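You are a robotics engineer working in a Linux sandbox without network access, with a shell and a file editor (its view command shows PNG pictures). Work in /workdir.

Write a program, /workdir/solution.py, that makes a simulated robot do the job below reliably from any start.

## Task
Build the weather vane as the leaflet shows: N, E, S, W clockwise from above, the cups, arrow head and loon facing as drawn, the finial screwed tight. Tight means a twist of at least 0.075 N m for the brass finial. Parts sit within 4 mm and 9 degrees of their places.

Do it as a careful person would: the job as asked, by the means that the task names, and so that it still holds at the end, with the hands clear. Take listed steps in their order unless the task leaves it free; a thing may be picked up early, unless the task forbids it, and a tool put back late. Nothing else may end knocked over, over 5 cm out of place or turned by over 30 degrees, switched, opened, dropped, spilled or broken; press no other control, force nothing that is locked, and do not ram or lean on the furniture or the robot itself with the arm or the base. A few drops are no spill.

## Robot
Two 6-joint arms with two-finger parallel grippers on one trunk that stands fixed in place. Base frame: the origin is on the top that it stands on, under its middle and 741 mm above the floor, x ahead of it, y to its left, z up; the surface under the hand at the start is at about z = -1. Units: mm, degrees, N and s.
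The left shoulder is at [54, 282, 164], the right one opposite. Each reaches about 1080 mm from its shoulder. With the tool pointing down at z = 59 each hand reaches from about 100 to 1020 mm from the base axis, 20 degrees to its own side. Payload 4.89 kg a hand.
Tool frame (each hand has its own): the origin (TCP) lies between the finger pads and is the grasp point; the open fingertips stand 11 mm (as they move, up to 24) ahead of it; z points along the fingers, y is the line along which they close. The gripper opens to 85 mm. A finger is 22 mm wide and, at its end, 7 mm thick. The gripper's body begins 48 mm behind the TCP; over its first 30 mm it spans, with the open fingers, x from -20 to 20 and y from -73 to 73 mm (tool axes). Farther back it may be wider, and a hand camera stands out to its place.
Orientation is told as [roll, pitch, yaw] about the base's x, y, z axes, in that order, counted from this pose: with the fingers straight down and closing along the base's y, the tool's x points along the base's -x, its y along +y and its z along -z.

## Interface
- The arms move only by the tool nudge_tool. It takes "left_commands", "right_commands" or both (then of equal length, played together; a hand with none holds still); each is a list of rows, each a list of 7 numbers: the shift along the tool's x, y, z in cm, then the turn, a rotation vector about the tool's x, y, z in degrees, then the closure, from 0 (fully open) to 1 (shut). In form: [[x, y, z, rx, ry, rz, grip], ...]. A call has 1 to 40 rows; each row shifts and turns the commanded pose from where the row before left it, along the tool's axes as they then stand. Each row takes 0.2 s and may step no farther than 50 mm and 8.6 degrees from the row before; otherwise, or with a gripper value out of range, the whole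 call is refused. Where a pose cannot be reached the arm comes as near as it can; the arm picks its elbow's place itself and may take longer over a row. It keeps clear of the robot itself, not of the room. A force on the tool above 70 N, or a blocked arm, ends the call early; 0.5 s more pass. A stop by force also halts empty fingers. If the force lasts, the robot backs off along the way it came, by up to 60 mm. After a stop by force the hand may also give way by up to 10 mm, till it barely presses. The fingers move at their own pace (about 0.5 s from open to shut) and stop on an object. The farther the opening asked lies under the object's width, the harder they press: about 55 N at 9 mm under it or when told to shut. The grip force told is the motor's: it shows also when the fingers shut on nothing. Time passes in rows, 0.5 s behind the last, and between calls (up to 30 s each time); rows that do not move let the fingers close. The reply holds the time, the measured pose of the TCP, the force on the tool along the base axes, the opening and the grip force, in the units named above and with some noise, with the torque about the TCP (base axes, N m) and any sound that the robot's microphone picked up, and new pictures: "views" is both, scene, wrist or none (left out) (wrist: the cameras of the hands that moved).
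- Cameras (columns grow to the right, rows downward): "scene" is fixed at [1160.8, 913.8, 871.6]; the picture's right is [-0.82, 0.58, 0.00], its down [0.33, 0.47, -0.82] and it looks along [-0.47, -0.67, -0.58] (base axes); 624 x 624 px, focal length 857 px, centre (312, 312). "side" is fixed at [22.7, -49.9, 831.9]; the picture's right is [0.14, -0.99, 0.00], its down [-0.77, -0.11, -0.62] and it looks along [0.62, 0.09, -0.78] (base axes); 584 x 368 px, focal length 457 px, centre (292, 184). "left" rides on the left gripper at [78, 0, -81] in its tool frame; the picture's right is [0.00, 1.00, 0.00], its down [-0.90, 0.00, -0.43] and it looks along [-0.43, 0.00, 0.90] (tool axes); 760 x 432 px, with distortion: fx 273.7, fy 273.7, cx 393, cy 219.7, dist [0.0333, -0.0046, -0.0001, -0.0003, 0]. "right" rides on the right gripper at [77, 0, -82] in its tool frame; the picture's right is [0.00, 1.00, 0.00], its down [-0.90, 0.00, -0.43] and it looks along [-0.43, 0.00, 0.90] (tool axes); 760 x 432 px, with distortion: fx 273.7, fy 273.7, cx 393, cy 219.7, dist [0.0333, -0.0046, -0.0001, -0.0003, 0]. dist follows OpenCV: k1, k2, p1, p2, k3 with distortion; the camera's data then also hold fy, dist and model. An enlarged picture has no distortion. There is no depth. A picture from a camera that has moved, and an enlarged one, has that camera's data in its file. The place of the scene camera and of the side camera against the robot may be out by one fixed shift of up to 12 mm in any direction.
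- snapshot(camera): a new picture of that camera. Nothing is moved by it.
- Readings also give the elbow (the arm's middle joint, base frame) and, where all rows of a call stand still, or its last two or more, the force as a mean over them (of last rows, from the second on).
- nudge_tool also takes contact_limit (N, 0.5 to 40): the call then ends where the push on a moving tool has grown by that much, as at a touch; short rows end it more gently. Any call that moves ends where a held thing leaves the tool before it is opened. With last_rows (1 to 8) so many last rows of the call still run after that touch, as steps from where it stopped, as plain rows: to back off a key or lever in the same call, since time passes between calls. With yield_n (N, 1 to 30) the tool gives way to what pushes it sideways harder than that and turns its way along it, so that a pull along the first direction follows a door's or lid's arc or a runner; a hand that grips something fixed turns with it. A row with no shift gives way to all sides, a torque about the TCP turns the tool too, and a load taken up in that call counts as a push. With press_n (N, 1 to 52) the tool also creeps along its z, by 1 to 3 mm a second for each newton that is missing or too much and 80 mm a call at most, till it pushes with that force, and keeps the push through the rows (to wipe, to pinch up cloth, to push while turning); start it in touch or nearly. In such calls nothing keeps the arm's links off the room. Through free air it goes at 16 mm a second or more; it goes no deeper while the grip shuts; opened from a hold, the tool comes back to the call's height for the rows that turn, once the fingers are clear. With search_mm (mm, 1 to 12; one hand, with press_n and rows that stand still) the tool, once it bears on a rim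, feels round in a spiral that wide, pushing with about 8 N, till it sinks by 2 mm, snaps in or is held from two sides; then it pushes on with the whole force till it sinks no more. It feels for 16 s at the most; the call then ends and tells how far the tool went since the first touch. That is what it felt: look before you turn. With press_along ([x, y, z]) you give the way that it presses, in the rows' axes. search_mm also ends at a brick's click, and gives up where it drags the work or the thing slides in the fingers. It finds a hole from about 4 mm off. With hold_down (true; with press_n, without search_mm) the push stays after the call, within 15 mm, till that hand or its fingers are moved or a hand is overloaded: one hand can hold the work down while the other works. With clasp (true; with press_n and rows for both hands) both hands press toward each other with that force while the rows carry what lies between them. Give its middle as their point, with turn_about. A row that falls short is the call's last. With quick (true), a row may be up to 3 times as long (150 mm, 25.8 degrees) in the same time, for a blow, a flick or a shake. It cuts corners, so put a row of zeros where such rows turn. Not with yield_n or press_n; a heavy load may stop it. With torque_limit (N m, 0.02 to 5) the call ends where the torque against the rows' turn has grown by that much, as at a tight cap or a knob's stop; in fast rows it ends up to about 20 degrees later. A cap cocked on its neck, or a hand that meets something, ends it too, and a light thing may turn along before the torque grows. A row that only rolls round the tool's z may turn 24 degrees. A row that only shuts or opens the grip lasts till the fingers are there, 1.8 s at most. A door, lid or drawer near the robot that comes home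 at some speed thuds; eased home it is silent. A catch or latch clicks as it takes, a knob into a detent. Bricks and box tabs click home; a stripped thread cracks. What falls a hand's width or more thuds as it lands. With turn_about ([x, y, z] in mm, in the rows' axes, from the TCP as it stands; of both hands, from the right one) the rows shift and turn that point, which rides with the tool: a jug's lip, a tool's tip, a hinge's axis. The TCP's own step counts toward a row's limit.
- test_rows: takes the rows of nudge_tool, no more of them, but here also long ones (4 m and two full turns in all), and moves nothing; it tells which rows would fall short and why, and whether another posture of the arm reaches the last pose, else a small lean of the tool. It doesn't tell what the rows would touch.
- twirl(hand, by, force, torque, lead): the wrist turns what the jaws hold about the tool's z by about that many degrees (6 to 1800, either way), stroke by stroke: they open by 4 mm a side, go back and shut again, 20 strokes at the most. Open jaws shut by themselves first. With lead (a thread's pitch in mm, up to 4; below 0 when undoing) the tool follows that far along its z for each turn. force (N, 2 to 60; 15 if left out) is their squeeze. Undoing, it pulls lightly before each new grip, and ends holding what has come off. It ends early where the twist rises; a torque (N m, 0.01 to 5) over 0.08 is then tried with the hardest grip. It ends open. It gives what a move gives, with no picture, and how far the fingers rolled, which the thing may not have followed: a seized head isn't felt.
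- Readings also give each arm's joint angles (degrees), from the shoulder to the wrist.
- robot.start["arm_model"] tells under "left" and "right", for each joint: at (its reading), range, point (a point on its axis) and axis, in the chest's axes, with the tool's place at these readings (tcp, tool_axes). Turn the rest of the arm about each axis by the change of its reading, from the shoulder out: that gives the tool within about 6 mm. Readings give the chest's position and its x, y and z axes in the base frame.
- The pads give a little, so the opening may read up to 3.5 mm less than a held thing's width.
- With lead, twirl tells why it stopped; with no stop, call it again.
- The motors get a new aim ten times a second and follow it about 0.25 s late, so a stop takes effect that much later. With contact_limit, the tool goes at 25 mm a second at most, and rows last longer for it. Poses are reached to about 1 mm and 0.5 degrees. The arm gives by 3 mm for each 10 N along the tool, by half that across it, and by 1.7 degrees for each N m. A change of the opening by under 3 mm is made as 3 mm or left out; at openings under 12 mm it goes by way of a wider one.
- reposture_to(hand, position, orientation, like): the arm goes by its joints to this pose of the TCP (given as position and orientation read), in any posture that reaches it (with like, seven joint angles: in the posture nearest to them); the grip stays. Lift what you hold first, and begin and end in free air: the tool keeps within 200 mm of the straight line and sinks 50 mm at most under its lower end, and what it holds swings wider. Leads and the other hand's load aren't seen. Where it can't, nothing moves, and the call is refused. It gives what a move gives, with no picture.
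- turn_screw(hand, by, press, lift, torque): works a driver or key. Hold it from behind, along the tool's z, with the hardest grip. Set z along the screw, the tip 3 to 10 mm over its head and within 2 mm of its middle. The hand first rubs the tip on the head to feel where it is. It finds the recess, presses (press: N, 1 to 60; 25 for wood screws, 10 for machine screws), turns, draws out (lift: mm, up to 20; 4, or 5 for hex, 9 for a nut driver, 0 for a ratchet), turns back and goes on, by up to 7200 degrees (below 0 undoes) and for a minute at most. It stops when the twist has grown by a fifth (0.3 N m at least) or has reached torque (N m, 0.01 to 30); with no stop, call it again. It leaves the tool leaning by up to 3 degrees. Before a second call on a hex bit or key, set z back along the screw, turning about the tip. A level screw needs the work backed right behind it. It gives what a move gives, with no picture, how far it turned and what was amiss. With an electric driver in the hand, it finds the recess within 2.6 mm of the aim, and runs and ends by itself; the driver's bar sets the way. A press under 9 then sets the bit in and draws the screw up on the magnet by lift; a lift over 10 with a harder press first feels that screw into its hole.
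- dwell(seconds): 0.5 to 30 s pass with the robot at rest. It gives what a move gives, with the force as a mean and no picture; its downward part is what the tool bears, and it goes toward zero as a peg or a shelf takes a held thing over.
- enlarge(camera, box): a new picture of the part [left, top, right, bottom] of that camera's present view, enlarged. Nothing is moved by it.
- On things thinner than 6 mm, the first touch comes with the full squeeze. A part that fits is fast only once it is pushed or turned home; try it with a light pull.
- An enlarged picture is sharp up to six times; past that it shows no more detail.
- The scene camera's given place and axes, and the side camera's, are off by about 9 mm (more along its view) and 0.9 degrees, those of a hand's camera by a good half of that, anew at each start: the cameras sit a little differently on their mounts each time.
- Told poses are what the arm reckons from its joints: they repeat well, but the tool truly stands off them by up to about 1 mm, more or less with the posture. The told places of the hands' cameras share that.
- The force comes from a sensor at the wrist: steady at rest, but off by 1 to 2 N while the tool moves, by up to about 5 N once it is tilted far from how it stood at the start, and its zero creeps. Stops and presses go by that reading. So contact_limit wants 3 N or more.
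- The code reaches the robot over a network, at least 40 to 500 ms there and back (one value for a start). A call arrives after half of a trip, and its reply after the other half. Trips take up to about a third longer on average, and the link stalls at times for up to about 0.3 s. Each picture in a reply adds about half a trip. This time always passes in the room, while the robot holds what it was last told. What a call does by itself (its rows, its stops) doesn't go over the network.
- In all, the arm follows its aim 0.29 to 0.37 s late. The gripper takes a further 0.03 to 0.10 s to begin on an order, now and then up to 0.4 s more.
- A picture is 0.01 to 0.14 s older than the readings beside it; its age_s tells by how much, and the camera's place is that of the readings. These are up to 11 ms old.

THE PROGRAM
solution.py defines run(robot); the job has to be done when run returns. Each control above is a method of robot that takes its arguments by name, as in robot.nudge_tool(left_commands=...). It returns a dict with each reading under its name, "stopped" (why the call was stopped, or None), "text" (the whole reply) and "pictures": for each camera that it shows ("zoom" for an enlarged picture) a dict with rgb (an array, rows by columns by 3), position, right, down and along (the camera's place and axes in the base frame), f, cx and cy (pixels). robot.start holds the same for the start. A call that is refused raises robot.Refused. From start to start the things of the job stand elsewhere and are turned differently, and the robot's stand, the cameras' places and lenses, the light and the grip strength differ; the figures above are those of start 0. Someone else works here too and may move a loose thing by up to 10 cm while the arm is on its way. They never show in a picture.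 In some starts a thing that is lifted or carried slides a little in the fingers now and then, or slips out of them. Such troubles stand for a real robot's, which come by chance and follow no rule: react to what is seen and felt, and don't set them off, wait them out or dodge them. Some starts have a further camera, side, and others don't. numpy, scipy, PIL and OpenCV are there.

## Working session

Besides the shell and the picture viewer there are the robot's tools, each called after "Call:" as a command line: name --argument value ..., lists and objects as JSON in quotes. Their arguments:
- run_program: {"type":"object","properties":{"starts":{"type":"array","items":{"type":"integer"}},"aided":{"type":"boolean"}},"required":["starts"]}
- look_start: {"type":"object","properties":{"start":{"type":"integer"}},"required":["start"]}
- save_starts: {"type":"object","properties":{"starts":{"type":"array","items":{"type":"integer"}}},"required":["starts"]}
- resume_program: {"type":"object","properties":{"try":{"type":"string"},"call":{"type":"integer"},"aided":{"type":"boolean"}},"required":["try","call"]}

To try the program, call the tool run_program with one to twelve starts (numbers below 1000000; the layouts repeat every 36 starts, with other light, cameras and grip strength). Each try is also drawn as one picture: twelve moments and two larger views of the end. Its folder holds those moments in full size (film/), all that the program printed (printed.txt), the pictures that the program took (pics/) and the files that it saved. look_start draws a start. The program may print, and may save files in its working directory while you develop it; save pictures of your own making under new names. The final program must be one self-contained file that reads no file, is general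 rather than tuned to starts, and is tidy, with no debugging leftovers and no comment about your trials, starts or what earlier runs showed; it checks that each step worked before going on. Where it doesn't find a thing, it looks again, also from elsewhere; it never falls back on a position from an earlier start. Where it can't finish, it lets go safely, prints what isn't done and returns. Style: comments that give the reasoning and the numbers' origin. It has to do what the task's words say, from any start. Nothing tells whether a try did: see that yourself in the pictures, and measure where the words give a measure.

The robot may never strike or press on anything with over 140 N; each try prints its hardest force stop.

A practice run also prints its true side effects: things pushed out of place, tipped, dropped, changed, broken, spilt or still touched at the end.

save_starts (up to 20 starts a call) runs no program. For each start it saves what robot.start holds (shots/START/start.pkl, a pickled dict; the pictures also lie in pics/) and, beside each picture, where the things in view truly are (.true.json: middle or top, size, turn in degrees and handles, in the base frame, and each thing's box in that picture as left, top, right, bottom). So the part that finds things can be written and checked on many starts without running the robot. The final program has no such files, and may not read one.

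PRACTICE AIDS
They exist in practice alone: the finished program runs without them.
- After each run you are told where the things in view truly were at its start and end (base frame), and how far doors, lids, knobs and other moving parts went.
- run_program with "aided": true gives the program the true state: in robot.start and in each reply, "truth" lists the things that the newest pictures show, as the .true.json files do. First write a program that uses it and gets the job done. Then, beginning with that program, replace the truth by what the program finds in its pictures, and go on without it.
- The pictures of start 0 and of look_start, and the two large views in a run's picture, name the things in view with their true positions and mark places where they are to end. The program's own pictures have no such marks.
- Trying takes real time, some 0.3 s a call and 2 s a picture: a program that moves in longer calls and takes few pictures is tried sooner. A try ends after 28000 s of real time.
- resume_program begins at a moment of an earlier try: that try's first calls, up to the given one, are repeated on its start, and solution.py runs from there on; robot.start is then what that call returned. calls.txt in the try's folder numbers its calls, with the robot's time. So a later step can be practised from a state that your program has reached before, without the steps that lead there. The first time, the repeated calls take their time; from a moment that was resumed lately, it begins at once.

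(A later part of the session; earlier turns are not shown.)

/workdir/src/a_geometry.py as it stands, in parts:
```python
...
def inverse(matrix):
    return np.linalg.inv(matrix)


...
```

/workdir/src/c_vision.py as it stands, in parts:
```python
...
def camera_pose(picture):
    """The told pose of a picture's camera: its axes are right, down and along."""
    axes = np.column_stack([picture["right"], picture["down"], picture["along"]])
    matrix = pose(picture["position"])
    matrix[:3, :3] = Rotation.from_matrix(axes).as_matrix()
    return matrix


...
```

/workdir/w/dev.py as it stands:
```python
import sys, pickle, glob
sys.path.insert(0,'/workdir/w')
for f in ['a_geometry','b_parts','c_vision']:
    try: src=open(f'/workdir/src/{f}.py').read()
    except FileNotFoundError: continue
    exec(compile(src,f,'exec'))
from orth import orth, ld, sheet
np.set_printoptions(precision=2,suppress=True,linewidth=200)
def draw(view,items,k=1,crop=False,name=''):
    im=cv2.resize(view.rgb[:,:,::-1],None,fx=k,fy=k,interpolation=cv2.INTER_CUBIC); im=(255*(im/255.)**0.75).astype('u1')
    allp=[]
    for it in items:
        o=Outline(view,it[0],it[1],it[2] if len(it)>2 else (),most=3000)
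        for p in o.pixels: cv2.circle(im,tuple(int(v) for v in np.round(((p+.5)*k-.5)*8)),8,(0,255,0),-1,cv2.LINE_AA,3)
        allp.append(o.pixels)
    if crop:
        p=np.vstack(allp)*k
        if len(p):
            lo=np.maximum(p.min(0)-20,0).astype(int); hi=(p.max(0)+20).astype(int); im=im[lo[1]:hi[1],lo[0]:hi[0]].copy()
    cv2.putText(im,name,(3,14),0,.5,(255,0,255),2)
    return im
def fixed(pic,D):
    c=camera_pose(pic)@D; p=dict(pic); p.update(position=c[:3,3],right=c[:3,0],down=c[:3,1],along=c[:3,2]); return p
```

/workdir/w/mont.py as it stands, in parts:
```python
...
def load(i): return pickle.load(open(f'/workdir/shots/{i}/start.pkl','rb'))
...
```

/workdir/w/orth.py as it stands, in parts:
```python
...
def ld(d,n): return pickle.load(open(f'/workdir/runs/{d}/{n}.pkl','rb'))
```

View /workdir/w/o.png

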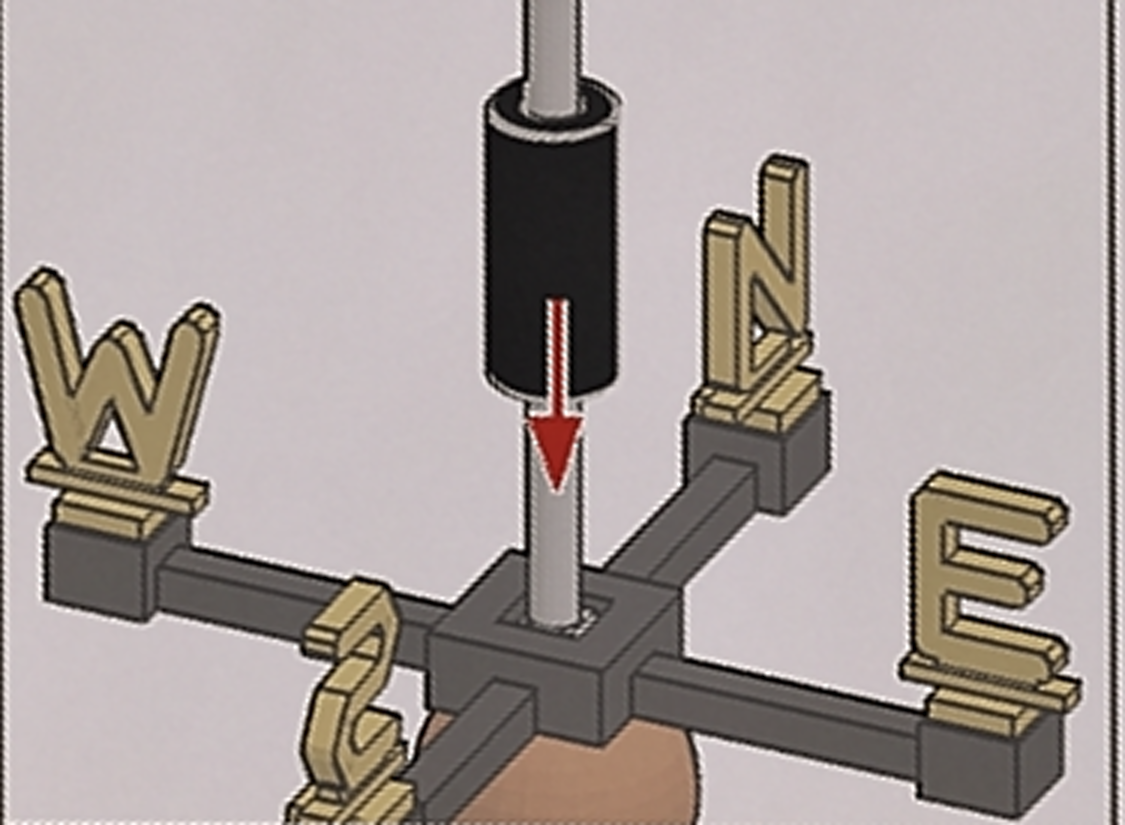

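View /workdir/start0/pics/000_scene.png

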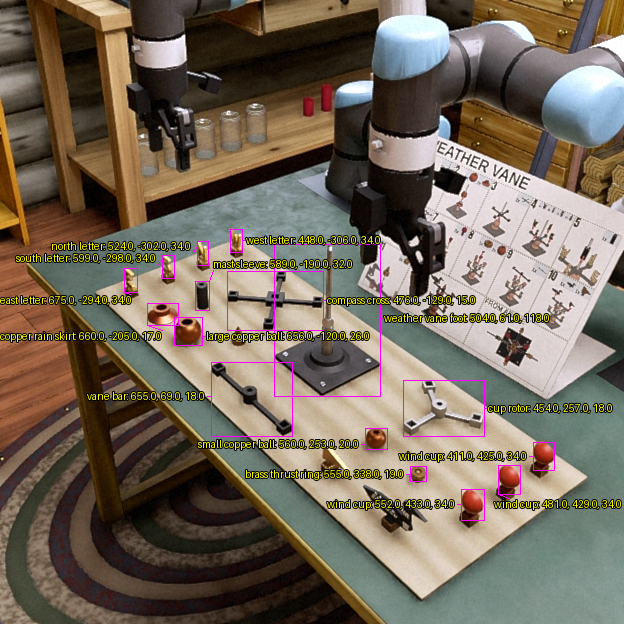

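```bash
cd /workdir && python3 -c "
import pickle,pprint
s=pickle.load(open('shots/0/start.pkl','rb'))
print([k for k in s]); pprint.pprint(s['arm_model'],width=200); print(s['chest position'],s['chest axes'])
print({k:(v if k!='rgb' else v.shape) for k,v in s['pictures']['left'].items()})
import numpy as np
for i in range(0,36,3):
    s=pickle.load(open(f'shots/{i}/start.pkl','rb')); print(i,s['left_position'],s['right_position'],s['chest position'],s['pictures']['left']['f'],s['pictures']['left']['cx'],s['pictures']['left']['cy'],s['pictures']['right']['f'])
"; cat w/m4.py; cat solution.py | head -80
```

```text
['stopped', 'text', 'time_s', 'left_position', 'left_orientation', 'left_ft_force', 'left_torque', 'left_finger_gap', 'left_grasp_force', 'left_joint angles', 'left_elbow', 'right_position', 'right_orientation', 'right_ft_force', 'right_torque', 'right_finger_gap', 'right_grasp_force', 'right_joint angles', 'right_elbow', 'chest position', 'chest axes', 'pictures', 'arm_model']
{'left': {'at': [2.35, 2.51, 0.0, 93.17, 95.76, 89.89, 2.35],
          'axis': [[0.0, 0.0, -1.0], [0.041, 0.9992, 0.0], [0.0, 0.0, 0.0], [0.041, 0.9992, 0.0], [-0.041, -0.9992, 0.0], [0.9992, -0.041, 0.0012], [-0.0011, 0.0019, 1.0]],
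          'point': [[60.0, 420.0, 0.0], [54.3, 282.1, 0.0], [54.3, 282.1, 0.0], [78.3, 412.2, 424.6], [468.1, 396.2, 385.8], [462.9, 269.4, 385.8], [562.9, 265.1, 285.9]],
          'range': [[-170.0, 170.0], [-95.0, 112.0], [0.0, 0.0], [2.0, 164.0], [-66.0, 273.0], [-170.0, 170.0], [-175.0, 175.0]],
          'slides': [False, False, False, False, False, False, False],
          'tcp': [563.1, 264.8, 143.9],
          'tool_axes': [[-1.0, -0.0001, -0.0011], [-0.0001, 1.0, -0.0019], [0.0011, -0.0019, -1.0]]},
 'right': {'at': [6.06, 10.52, 0.0, 87.04, 97.53, 89.93, 5.84],
           'axis': [[0.0, 0.0, 1.0], [-0.1055, 0.9944, 0.0], [0.0, 0.0, 0.0], [-0.1055, 0.9944, 0.0], [0.1055, -0.9944, 0.0], [-0.9944, -0.1055, 0.0005], [-0.0006, 0.0011, -1.0]],
           'point': [[60.0, -420.0, 0.0], [45.4, -282.8, 0.0], [45.4, -282.8, 0.0], [136.4, -404.9, 417.9], [522.8, -363.9, 366.4], [509.4, -237.6, 366.4], [608.8, -226.9, 266.3]],
           'range': [[-170.0, 170.0], [-95.0, 112.0], [0.0, 0.0], [2.0, 164.0], [-66.0, 273.0], [-170.0, 170.0], [-175.0, 175.0]],
           'slides': [False, False, False, False, False, False, False],
           'tcp': [608.7, -226.8, 124.3],
           'tool_axes': [[-1.0, -0.0038, 0.0006], [-0.0038, 1.0, 0.0011], [-0.0006, 0.0011, -1.0]]}}
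[-0.2, -0.1, 164.1] [[1.0, 0.0, 0.0], [0.0, 1.0, 0.0], [0.0, 0.0, 1.0]]
{'position': array([484.7, 265.8, 389.3]), 'right': array([ 1.6e-03,  1.0e+00, -4.0e-04]), 'down': array([ 0.9022, -0.0012,  0.4313]), 'along': array([ 0.4313, -0.0011, -0.9022]), 'f': 273.7, 'cx': 393.0, 'cy': 219.7, 'fy': 273.7, 'dist': array([ 0.0333, -0.0046, -0.0001, -0.0003,  0.    ]), 'model': 'radial', 'age_s': 0.054, 'rgb': (432, 760, 3)}
0 [563.0, 264.9, 307.8] [608.6, -227.0, 288.2] [-0.2, -0.1, 164.1] 273.7 393.0 219.7 273.7
3 [519.1, 212.7, 271.7] [526.6, -193.6, 290.5] [-0.0, 0.1, 164.0] 273.7 393.0 219.7 273.7
6 [412.2, 234.7, 313.4] [653.1, -281.4, 272.7] [-0.2, 0.0, 163.9] 273.7 393.0 219.7 273.7
9 [608.1, 220.9, 291.6] [625.8, -382.4, 311.3] [-0.1, 0.0, 163.8] 273.7 393.0 219.7 273.7
12 [330.5, 204.0, 338.5] [652.9, -282.1, 271.8] [-0.1, 0.0, 163.9] 273.7 393.0 219.7 273.7
15 [478.7, 292.1, 304.4] [551.1, -106.2, 250.5] [0.1, 0.0, 164.0] 273.7 393.0 219.7 273.7
18 [549.6, 274.7, 314.1] [531.3, -180.5, 355.1] [0.1, -0.2, 163.9] 273.7 393.0 219.7 273.7
21 [614.4, 42.9, 272.1] [629.5, -427.5, 269.0] [0.1, -0.2, 164.1] 273.7 393.0 219.7 273.7
24 [506.7, 240.4, 358.0] [605.4, -237.2, 303.8] [-0.1, -0.1, 164.1] 273.7 393.0 219.7 273.7
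27 [648.8, 93.2, 278.2] [550.5, -312.4, 323.7] [-0.2, 0.0, 164.0] 273.7 393.0 219.7 273.7
30 [538.6, 156.6, 357.2] [559.0, -326.9, 331.8] [0.1, -0.1, 163.9] 273.7 393.0 219.7 273.7
33 [550.9, 106.7, 334.3] [493.4, -266.7, 357.8] [-0.0, -0.1, 164.0] 273.7 393.0 219.7 273.7
from dims import *
def foot(w,h,bx,br,bh,r1,r2,z2,r3,z3,rp,zp,sq,zs,zs2,rr,zr,rt,rt2,top):
    so=[box(w,w,(0,h)),turned((r1,h),(r2,z2)),turned((r3,z2+.001),(r3,z3)),turned((rp,z3+.001),(rp,zp),(6.3,zp+3)),np.vstack([box(sq,sq,(zp+3.001,zs)),square(8.6,zs2)]),turned((rr,zs2+.001),(rr,zr),(3.4,zr+1.2)),turned((rt,zr+1.3),(rt,top-2),(rt2,top))]
    so+=[circle(br,0,6)[:,[1,0,2]].repeat(2,0)+np.tile([[a*bx,b*bx,h],[a*bx,b*bx,h+bh]],(6,1)) for a in(-1,1) for b in (-1,1)]
    return so,[]
dm=dict(w=(125,.3),h=(7,1),bx=(48,2),br=(4.5,1),bh=(3,1),r1=(39,2),r2=(28,1),z2=(12,1),r3=(26,1),z3=(17,1),rp=(8.3,1),zp=(71,2),sq=(12.4,1),zs=(85,2),zs2=(88,2),rr=(4.15,.5),zr=(214,1),rt=(3.5,.3),rt2=(2.8,.3),top=(224,1))
d='007_start18'
def rot(b):
    so,ri=b; return [carry(spin(0),s) for s in so],ri
VR=[V(d,f'rcal{i}') for i in range(5)]+[V('006_start18',n) for n in ['mast_tip','mast_all','mast_low']]; VL=[V(d,f'lcal{i}') for i in range(5)]+[V('005_start18',n) for n in ['top_mast','top_foot']]
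T=pose([502,61,5],[0,0,90]); sp=[1,1,1,.02,.02,1]
fx={k:(v[0],1e-3) for k,v in dm.items()}
def foot2(**k):
    so,ri=foot(**k)
    so[-4:]=[(s-s.mean(0)*[1,1,0])[:,[1,0,2]]+s.mean(0)*[1,1,0] for s in so[-4:]]
    return so,ri
sh,P,D=fitdims(foot2,fx,[(VR[:5],T,sp,()),(VL[:5],T,sp,())],reaches=(10,8,6,4,2),step=2.5,extra=['right','left']); print(D)
for v in VR+VL: v.told=v.told@pose(D[v.side][:3],D[v.side][3:])
sh,P,D2=fitdims(foot2,dm,[(VR,P[0],sp,()),(VL,P[1],sp,())],reaches=(3,2,1.5,1,.7,.5,.4,.3),step=2,extra=['right','left'])
DD={}
for s in D:
    M=pose(D[s][:3],D[s][3:])@pose(D2[s][:3],D2[s][3:]); DD[s]=np.r_[M[:3,3],turn_of(M)]
print(DD); pickle.dump(DD,open('D18.pkl','wb'))
sheet([draw(VR[7],[(sh,P[0])],2,True),draw(VR[5],[(sh,P[0])],2,True),draw(VL[5],[(sh,P[1])],2,True)],3,'o.png',1900)
import numpy as np, cv2, json, pickle
from scipy.spatial.transform import Rotation as Rot
R0=np.diag([-1.,1,-1])
def rpy(o): return Rot.from_euler('xyz',o,degrees=True).as_matrix()@R0
def tool(yaw,tilt=0):
    # tilt>0: camera side goes up (fingers swing towards the camera side)
    return Rot.from_euler('z',yaw,degrees=True).as_matrix()@Rot.from_euler('y',tilt,degrees=True).as_matrix()@R0
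class Arm:
    def __init__(s,robot,side):
        s.robot=robot; s.side=side; s.r=robot.start; s.grip=0.
        s.p=np.array(s.r[side+'_position']); s.R=rpy(s.r[side+'_orientation'])
    def sync(s):
        s.p=np.array(s.r[s.side+'_position']); s.R=rpy(s.r[s.side+'_orientation'])
    def go(s,p,R=None,step=35,astep=7,**kw):
        p=np.array(p,float); R=s.R if R is None else R
        rv=Rot.from_matrix(s.R.T@R).as_rotvec()
        n=int(max(1,np.ceil(np.linalg.norm(p-s.p)/step),np.ceil(np.degrees(np.linalg.norm(rv))/astep)))
        rows=[]; Rc=s.R.copy()
        for i in range(n):
            rows.append([*(Rc.T@(p-s.p)/n/10),*np.degrees(rv/n),s.grip]); Rc=Rc@Rot.from_rotvec(rv/n).as_matrix()
        for k in range(0,n,40):
            s.r=s.robot.nudge_tool(**{s.side+'_commands':[list(map(float,x)) for x in rows[k:k+40]]},**kw)
            if s.r['stopped']: print('STOP',s.r['stopped']); s.sync(); return s.r
        s.p=p; s.R=R
        e=np.array(s.r[s.side+'_position'])-p; ea=np.degrees(Rot.from_matrix(rpy(s.r[s.side+'_orientation'])@R.T).as_rotvec())
        print(s.side,'at',p.round(1),'err',e.round(2),ea.round(2),'t',s.r['time_s'],s.r[s.side+'_joint angles'])
        if np.linalg.norm(e)>3: print(s.r['text']); s.sync()
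        return s.r
    def setgrip(s,gap):
        s.grip=float(np.clip(1-gap/85,0,1))
        s.r=s.robot.nudge_tool(**{s.side+'_commands':[[0,0,0,0,0,0,s.grip]]}); return s.r
def proj(c,P):
    d=np.array(P,float)-c['position']; z=d@c['along']
    return np.array([c['cx']+c['f']*(d@c['right'])/z,c['cy']+c['f']*(d@c['down'])/z]),z
CAM=np.array([78,0,-81.]); ALONG=np.array([-0.43,0,0.903]); RIGHT=np.array([0,1.,0]); DOWN=np.array([-0.903,0,-0.43])
def camof(a): return dict(position=a.p+a.R@CAM,along=a.R@ALONG,right=a.R@RIGHT,down=a.R@DOWN,f=273.7,cx=393,cy=219.7)
def zoom(a,P,half,name=None,cam=None):
    c=cam or camof(a); uv,z=proj(c,P); h=half*c['f']/z; w=h*(760/432 if cam is None else 1)
    box=[int(uv[0]-w),int(uv[1]-h),int(uv[0]+w),int(uv[1]+h)]
    W,H=(760,432) if cam is None else cam['rgb'].shape[1::-1]
    box=[max(0,box[0]),max(0,box[1]),min(W,box[2]),min(H,box[3])]
    r=a.robot.enlarge(camera=a.side if cam is None else cam['name'],box=box)
    pic=r['pictures']['zoom']
    if name:
        pic=dict(pic); pic['tcp']=np.array(a.r[a.side+'_position']); pic['R']=rpy(a.r[a.side+'_orientation']); pic['side']=a.side
        pickle.dump(pic,open(name+'.pkl','wb'))
    return pic
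def run(robot):
    T=robot.start['truth']; f=T[0]; s=f['size'][2]/225; a=np.radians(f['yaw']-90); z0=f['foot_top_z'][0]; y0=f['yaw']-90
    B=lambda u,v,z: np.array([f['centre'][0]+s*(u*np.cos(a)-v*np.sin(a)),f['centre'][1]+s*(u*np.sin(a)+v*np.cos(a)),z0+z])
    L=Arm(robot,'left'); Rr=Arm(robot,'right')
    def view(A,P,yaw,tilt,d,half,name,lean):
        # lean: angle of line of sight from vertical
        R=tool(y0+yaw,tilt); h=Rot.from_euler('z',y0+yaw,degrees=True).apply([1,0,0])
        dirn=h*np.sin(np.radians(lean))+np.array([0,0,-1])*np.cos(np.radians(lean))
        A.go(P-dirn*d-R@CAM,R)
        for k in range(2):
            A.r=robot.dwell(seconds=0.5); print('   settle',(np.array(A.r[A.side+'_position'])-A.p).round(2),A.r[A.side+'_orientation'])
        zoom(A,P,half,name)
    for A,sg in ((Rr,1),(L,-1)):
        (L if sg==1 else Rr).go([560,400*sg+30,330],tool(0))
        A.go([560,-100*sg+60,330])
        n=A.side[0]
        view(A,B(0,0,100),0,0,310,85,n+'cal0',10)
        view(A,B(0,0,100),90*sg,0,310,95,n+'cal1',25)
        view(A,B(0,0,100),120*sg,-25,310,115,n+'cal2',50)
        A.go(A.p+[0,0,100])
        view(A,B(0,0,100),-60*sg,0,310,95,n+'cal3',25)
        view(A,B(0,0,100),-90*sg,50,290,80,n+'cal4',8)
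        for k in range(3):
            A.go(A.p+[0.3,0,0]); 
        A.go(A.p+[0,0,50],tool(0))
```

```bash
cd /workdir/w && python3 -c "
from dev import *
for n in ['rcal0','rcal2','lcal4']:
    p=ld('007_start18',n); T=np.eye(4); T[:3,:3]=p['R']; T[:3,3]=p['tcp']
    M=inverse(T)@camera_pose(p); print(M[:3].round(3).tolist(), p['f'],p['cx'],p['cy'],p['rgb'].shape,[k for k in p])
print(pickle.load(open('D18.pkl','rb')))
"; cat ../runs/007_start18/printed.txt | head -40; head -30 ../runs/007_start18/calls.txt | cut -c1-250
```

```text
[[0.001, -0.903, -0.43, 75.4], [1.0, 0.0, 0.001, 0.1], [-0.0, -0.43, 0.903, -81.8]] 767.7 381.1 428.8 (434, 760, 3) ['position', 'right', 'down', 'along', 'f', 'cx', 'cy', 'age_s', 'rgb', 'tcp', 'R', 'side']
[[-0.0, -0.903, -0.43, 75.401], [1.0, -0.001, 0.0, 0.03], [-0.0, -0.43, 0.903, -81.635]] 585.5 380.8 222.7 (434, 760, 3) ['position', 'right', 'down', 'along', 'f', 'cx', 'cy', 'age_s', 'rgb', 'tcp', 'R', 'side']
[[0.001, -0.903, -0.43, 77.247], [1.0, 0.002, -0.0, 1.0], [0.001, -0.43, 0.903, -81.89]] 669.1 380.9 -92.1 (434, 760, 3) ['position', 'right', 'down', 'along', 'f', 'cx', 'cy', 'age_s', 'rgb', 'tcp', 'R', 'side']
{'right': array([ 2.78,  4.  , -5.52,  0.18,  0.19,  0.2 ]), 'left': array([ 5.03,  0.11, -6.24,  0.08,  0.06,  0.46])}
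left at [560. 430. 330.] err [-0.3  0.9  0.1] [-0.2  0.1  0. ] t 1.7 [-16.8, -1.3, 0.0, 93.7, 92.2, 89.8, -16.8]
right at [560. -40. 330.] err [-0.7  0.2 -0.2] [-0.1  0.   0. ] t 3.4 [25.0, 16.6, 0.0, 73.2, 89.8, 90.1, 25.0]
right at [526.2  61.  329.3] err [-0.67  0.    0.41] [-0.1 -0.1 -0. ] t 4.9 [34.4, 22.7, 0.0, 65.0, 87.7, 90.1, 34.4]
   settle [-0.67 -0.1   0.31] [0.0, 0.0, 0.0]
   settle [-0.67 -0.1   0.31] [0.0, 0.0, 0.0]
right at [502.   8. 305.] err [-0.7   0.31  0.04] [ 0.2 -0.1 -0. ] t 10.5 [31.5, 14.8, 0.0, 79.3, 94.3, 89.9, -58.5]
   settle [-0.8   0.31 -0.06] [-0.1, -0.1, 89.9]
   settle [-0.8   0.31  0.04] [-0.1, -0.1, 89.9]
right at [568.3 -53.8 263.8] err [-0.87 -0.61  0.08] [-0.09 -0.05 -0.1 ] t 14.8 [14.0, 17.1, 0.0, 83.9, 93.7, 66.1, -107.4]
   settle [-0.97 -0.41  0.18] [0.0, -24.9, 119.9]
   settle [-0.97 -0.41  0.08] [0.0, -24.9, 119.9]
right at [568.3 -53.8 363.8] err [-1.17 -0.51 -0.12] [-0.13 -0.18 -0.14] t 18.4 [14.0, 16.1, 0.0, 70.5, 79.5, 66.2, -107.3]
right at [475.5 106.9 305. ] err [-0.19  0.09 -0.46] [-0.31 -0.06 -0.3 ] t 24.3 [40.3, 23.0, 0.0, 68.2, 91.1, 90.2, 100.6]
   settle [-0.19 -0.01 -0.16] [-0.1, -0.2, -60.1]
   settle [-0.19 -0.01 -0.26] [-0.1, -0.2, -60.1]
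right at [502.  113.3 280.4] err [-0.1  -0.17 -0.36] [-0.1  -0.19 -0.13] t 29.1 [24.5, 14.9, 0.0, 102.9, 144.3, 46.1, 125.4]
   settle [-0.1  -0.27 -0.26] [0.3, 49.8, -89.9]
   settle [-0.1  -0.27 -0.26] [0.3, 49.8, -89.9]
right at [502.3 113.3 280.4] err [-0.4  -0.27 -0.26] [-0.2  -0.19 -0.13] t 32.3 [24.5, 14.9, 0.0, 102.9, 144.2, 46.0, 125.3]
right at [502.6 113.3 280.4] err [-0.7  -0.27 -0.26] [-0.2  -0.19 -0.13] t 33.2 [24.5, 14.9, 0.0, 102.9, 144.2, 46.0, 125.3]
right at [502.9 113.3 280.4] err [-1.   -0.27 -0.26] [-0.2  -0.19 -0.13] t 34.1 [24.5, 14.9, 0.0, 102.9, 144.2, 46.0, 125.3]
right at [502.9 113.3 330.4] err [-0.2   0.13  0.14] [-0.  -0.2 -0.2] t 37.8 [39.2, 26.3, 0.0, 59.8, 86.3, 90.1, 39.4]
right at [ 560. -370.  330.] err [-0.7 -0.8  0.1] [ 0.1  0.1 -0.2] t 41.3 [-9.9, -1.1, 0.0, 93.5, 92.4, 89.9, -9.7]
left at [560. 160. 330.] err [ 0.4 -0.7  0. ] [ 0.2  0.2 -0. ] t 43.6 [13.8, 7.7, 0.0, 84.2, 91.7, 90.2, 13.9]
left at [526.2  61.  329.3] err [ 0.03 -0.3   0.51] [ 0.2  0.1 -0. ] t 44.9 [24.5, 11.1, 0.0, 80.2, 91.2, 90.2, 24.6]
   settle [ 0.03 -0.2   0.21] [0.0, 0.1, 0.0]
   settle [ 0.03 -0.2   0.21] [0.0, 0.1, 0.0]
left at [502. 114. 305.] err [ 0.   -0.21 -0.16] [-0.2  0.1  0.2] t 50.5 [20.2, 4.2, 0.0, 91.8, 95.9, 89.8, -69.6]
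   settle [ 0.   -0.31 -0.16] [-0.1, -0.1, -89.7]
   settle [ 0.   -0.31 -0.16] [-0.1, -0.1, -89.7]
left at [568.3 175.8 263.8] err [ 0.23  0.01 -0.22] [-0.31 -0.13 -0.07] t 54.8 [2.1, 11.2, 0.0, 90.2, 89.2, 67.8, -120.4]
   settle [ 0.03 -0.09 -0.12] [0.3, -25.1, -120.0]
   settle [ 0.03 -0.09 -0.12] [0.3, -25.1, -120.0]
left at [568.3 175.8 363.8] err [0.13 0.01 0.18] [0.13 0.03 0.16] t 58.4 [2.2, 10.3, 0.0, 76.4, 74.5, 68.1, -119.9]
left at [475.5  15.1 305. ] err [-0.29 -0.29  0.04] [0.1  0.17 0.1 ] t 64.3 [31.0, 10.1, 0.0, 85.0, 95.0, 90.0, 91.1]
   settle [-0.19 -0.09 -0.16] [0.2, 0.0, 60.0]
   settle [-0.19 -0.09 -0.16] [0.2, 0.0, 60.0]
left at [502.    8.7 280.4] err [ 0.6   0.07 -0.26] [ 0.3  -0.06 -0.02] t 69.2 [11.5, 4.1, 0.0, 112.3, 129.6, 41.7, 107.4]
   settle [ 0.7   0.27 -0.36] [-0.2, 49.6, 89.8]
   settle [ 0.7   0.27 -0.36] [-0.1, 49.6, 89.8]
1 1.7 s nudge_tool
2 3.4 s nudge_tool
3 4.9 s nudge_tool
4 6.0 s dwell
5 7.1 s dwell
6 7.2 s enlarge
7 10.5 s nudge_tool
8 11.6 s dwell
9 12.7 s dwell
10 12.8 s enlarge
11 14.8 s nudge_tool
12 15.8 s dwell
13 16.9 s dwell
14 17.0 s enlarge
15 18.4 s nudge_tool
16 24.3 s nudge_tool
17 25.4 s dwell
18 26.5 s dwell
19 26.6 s enlarge
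20 29.1 s nudge_tool
21 30.2 s dwell
22 31.3 s dwell
23 31.4 s enlarge
24 32.3 s nudge_tool
25 33.2 s nudge_tool
26 34.1 s nudge_tool
27 37.8 s nudge_tool
28 41.3 s nudge_tool
29 43.6 s nudge_tool
30 44.9 s nudge_tool
```

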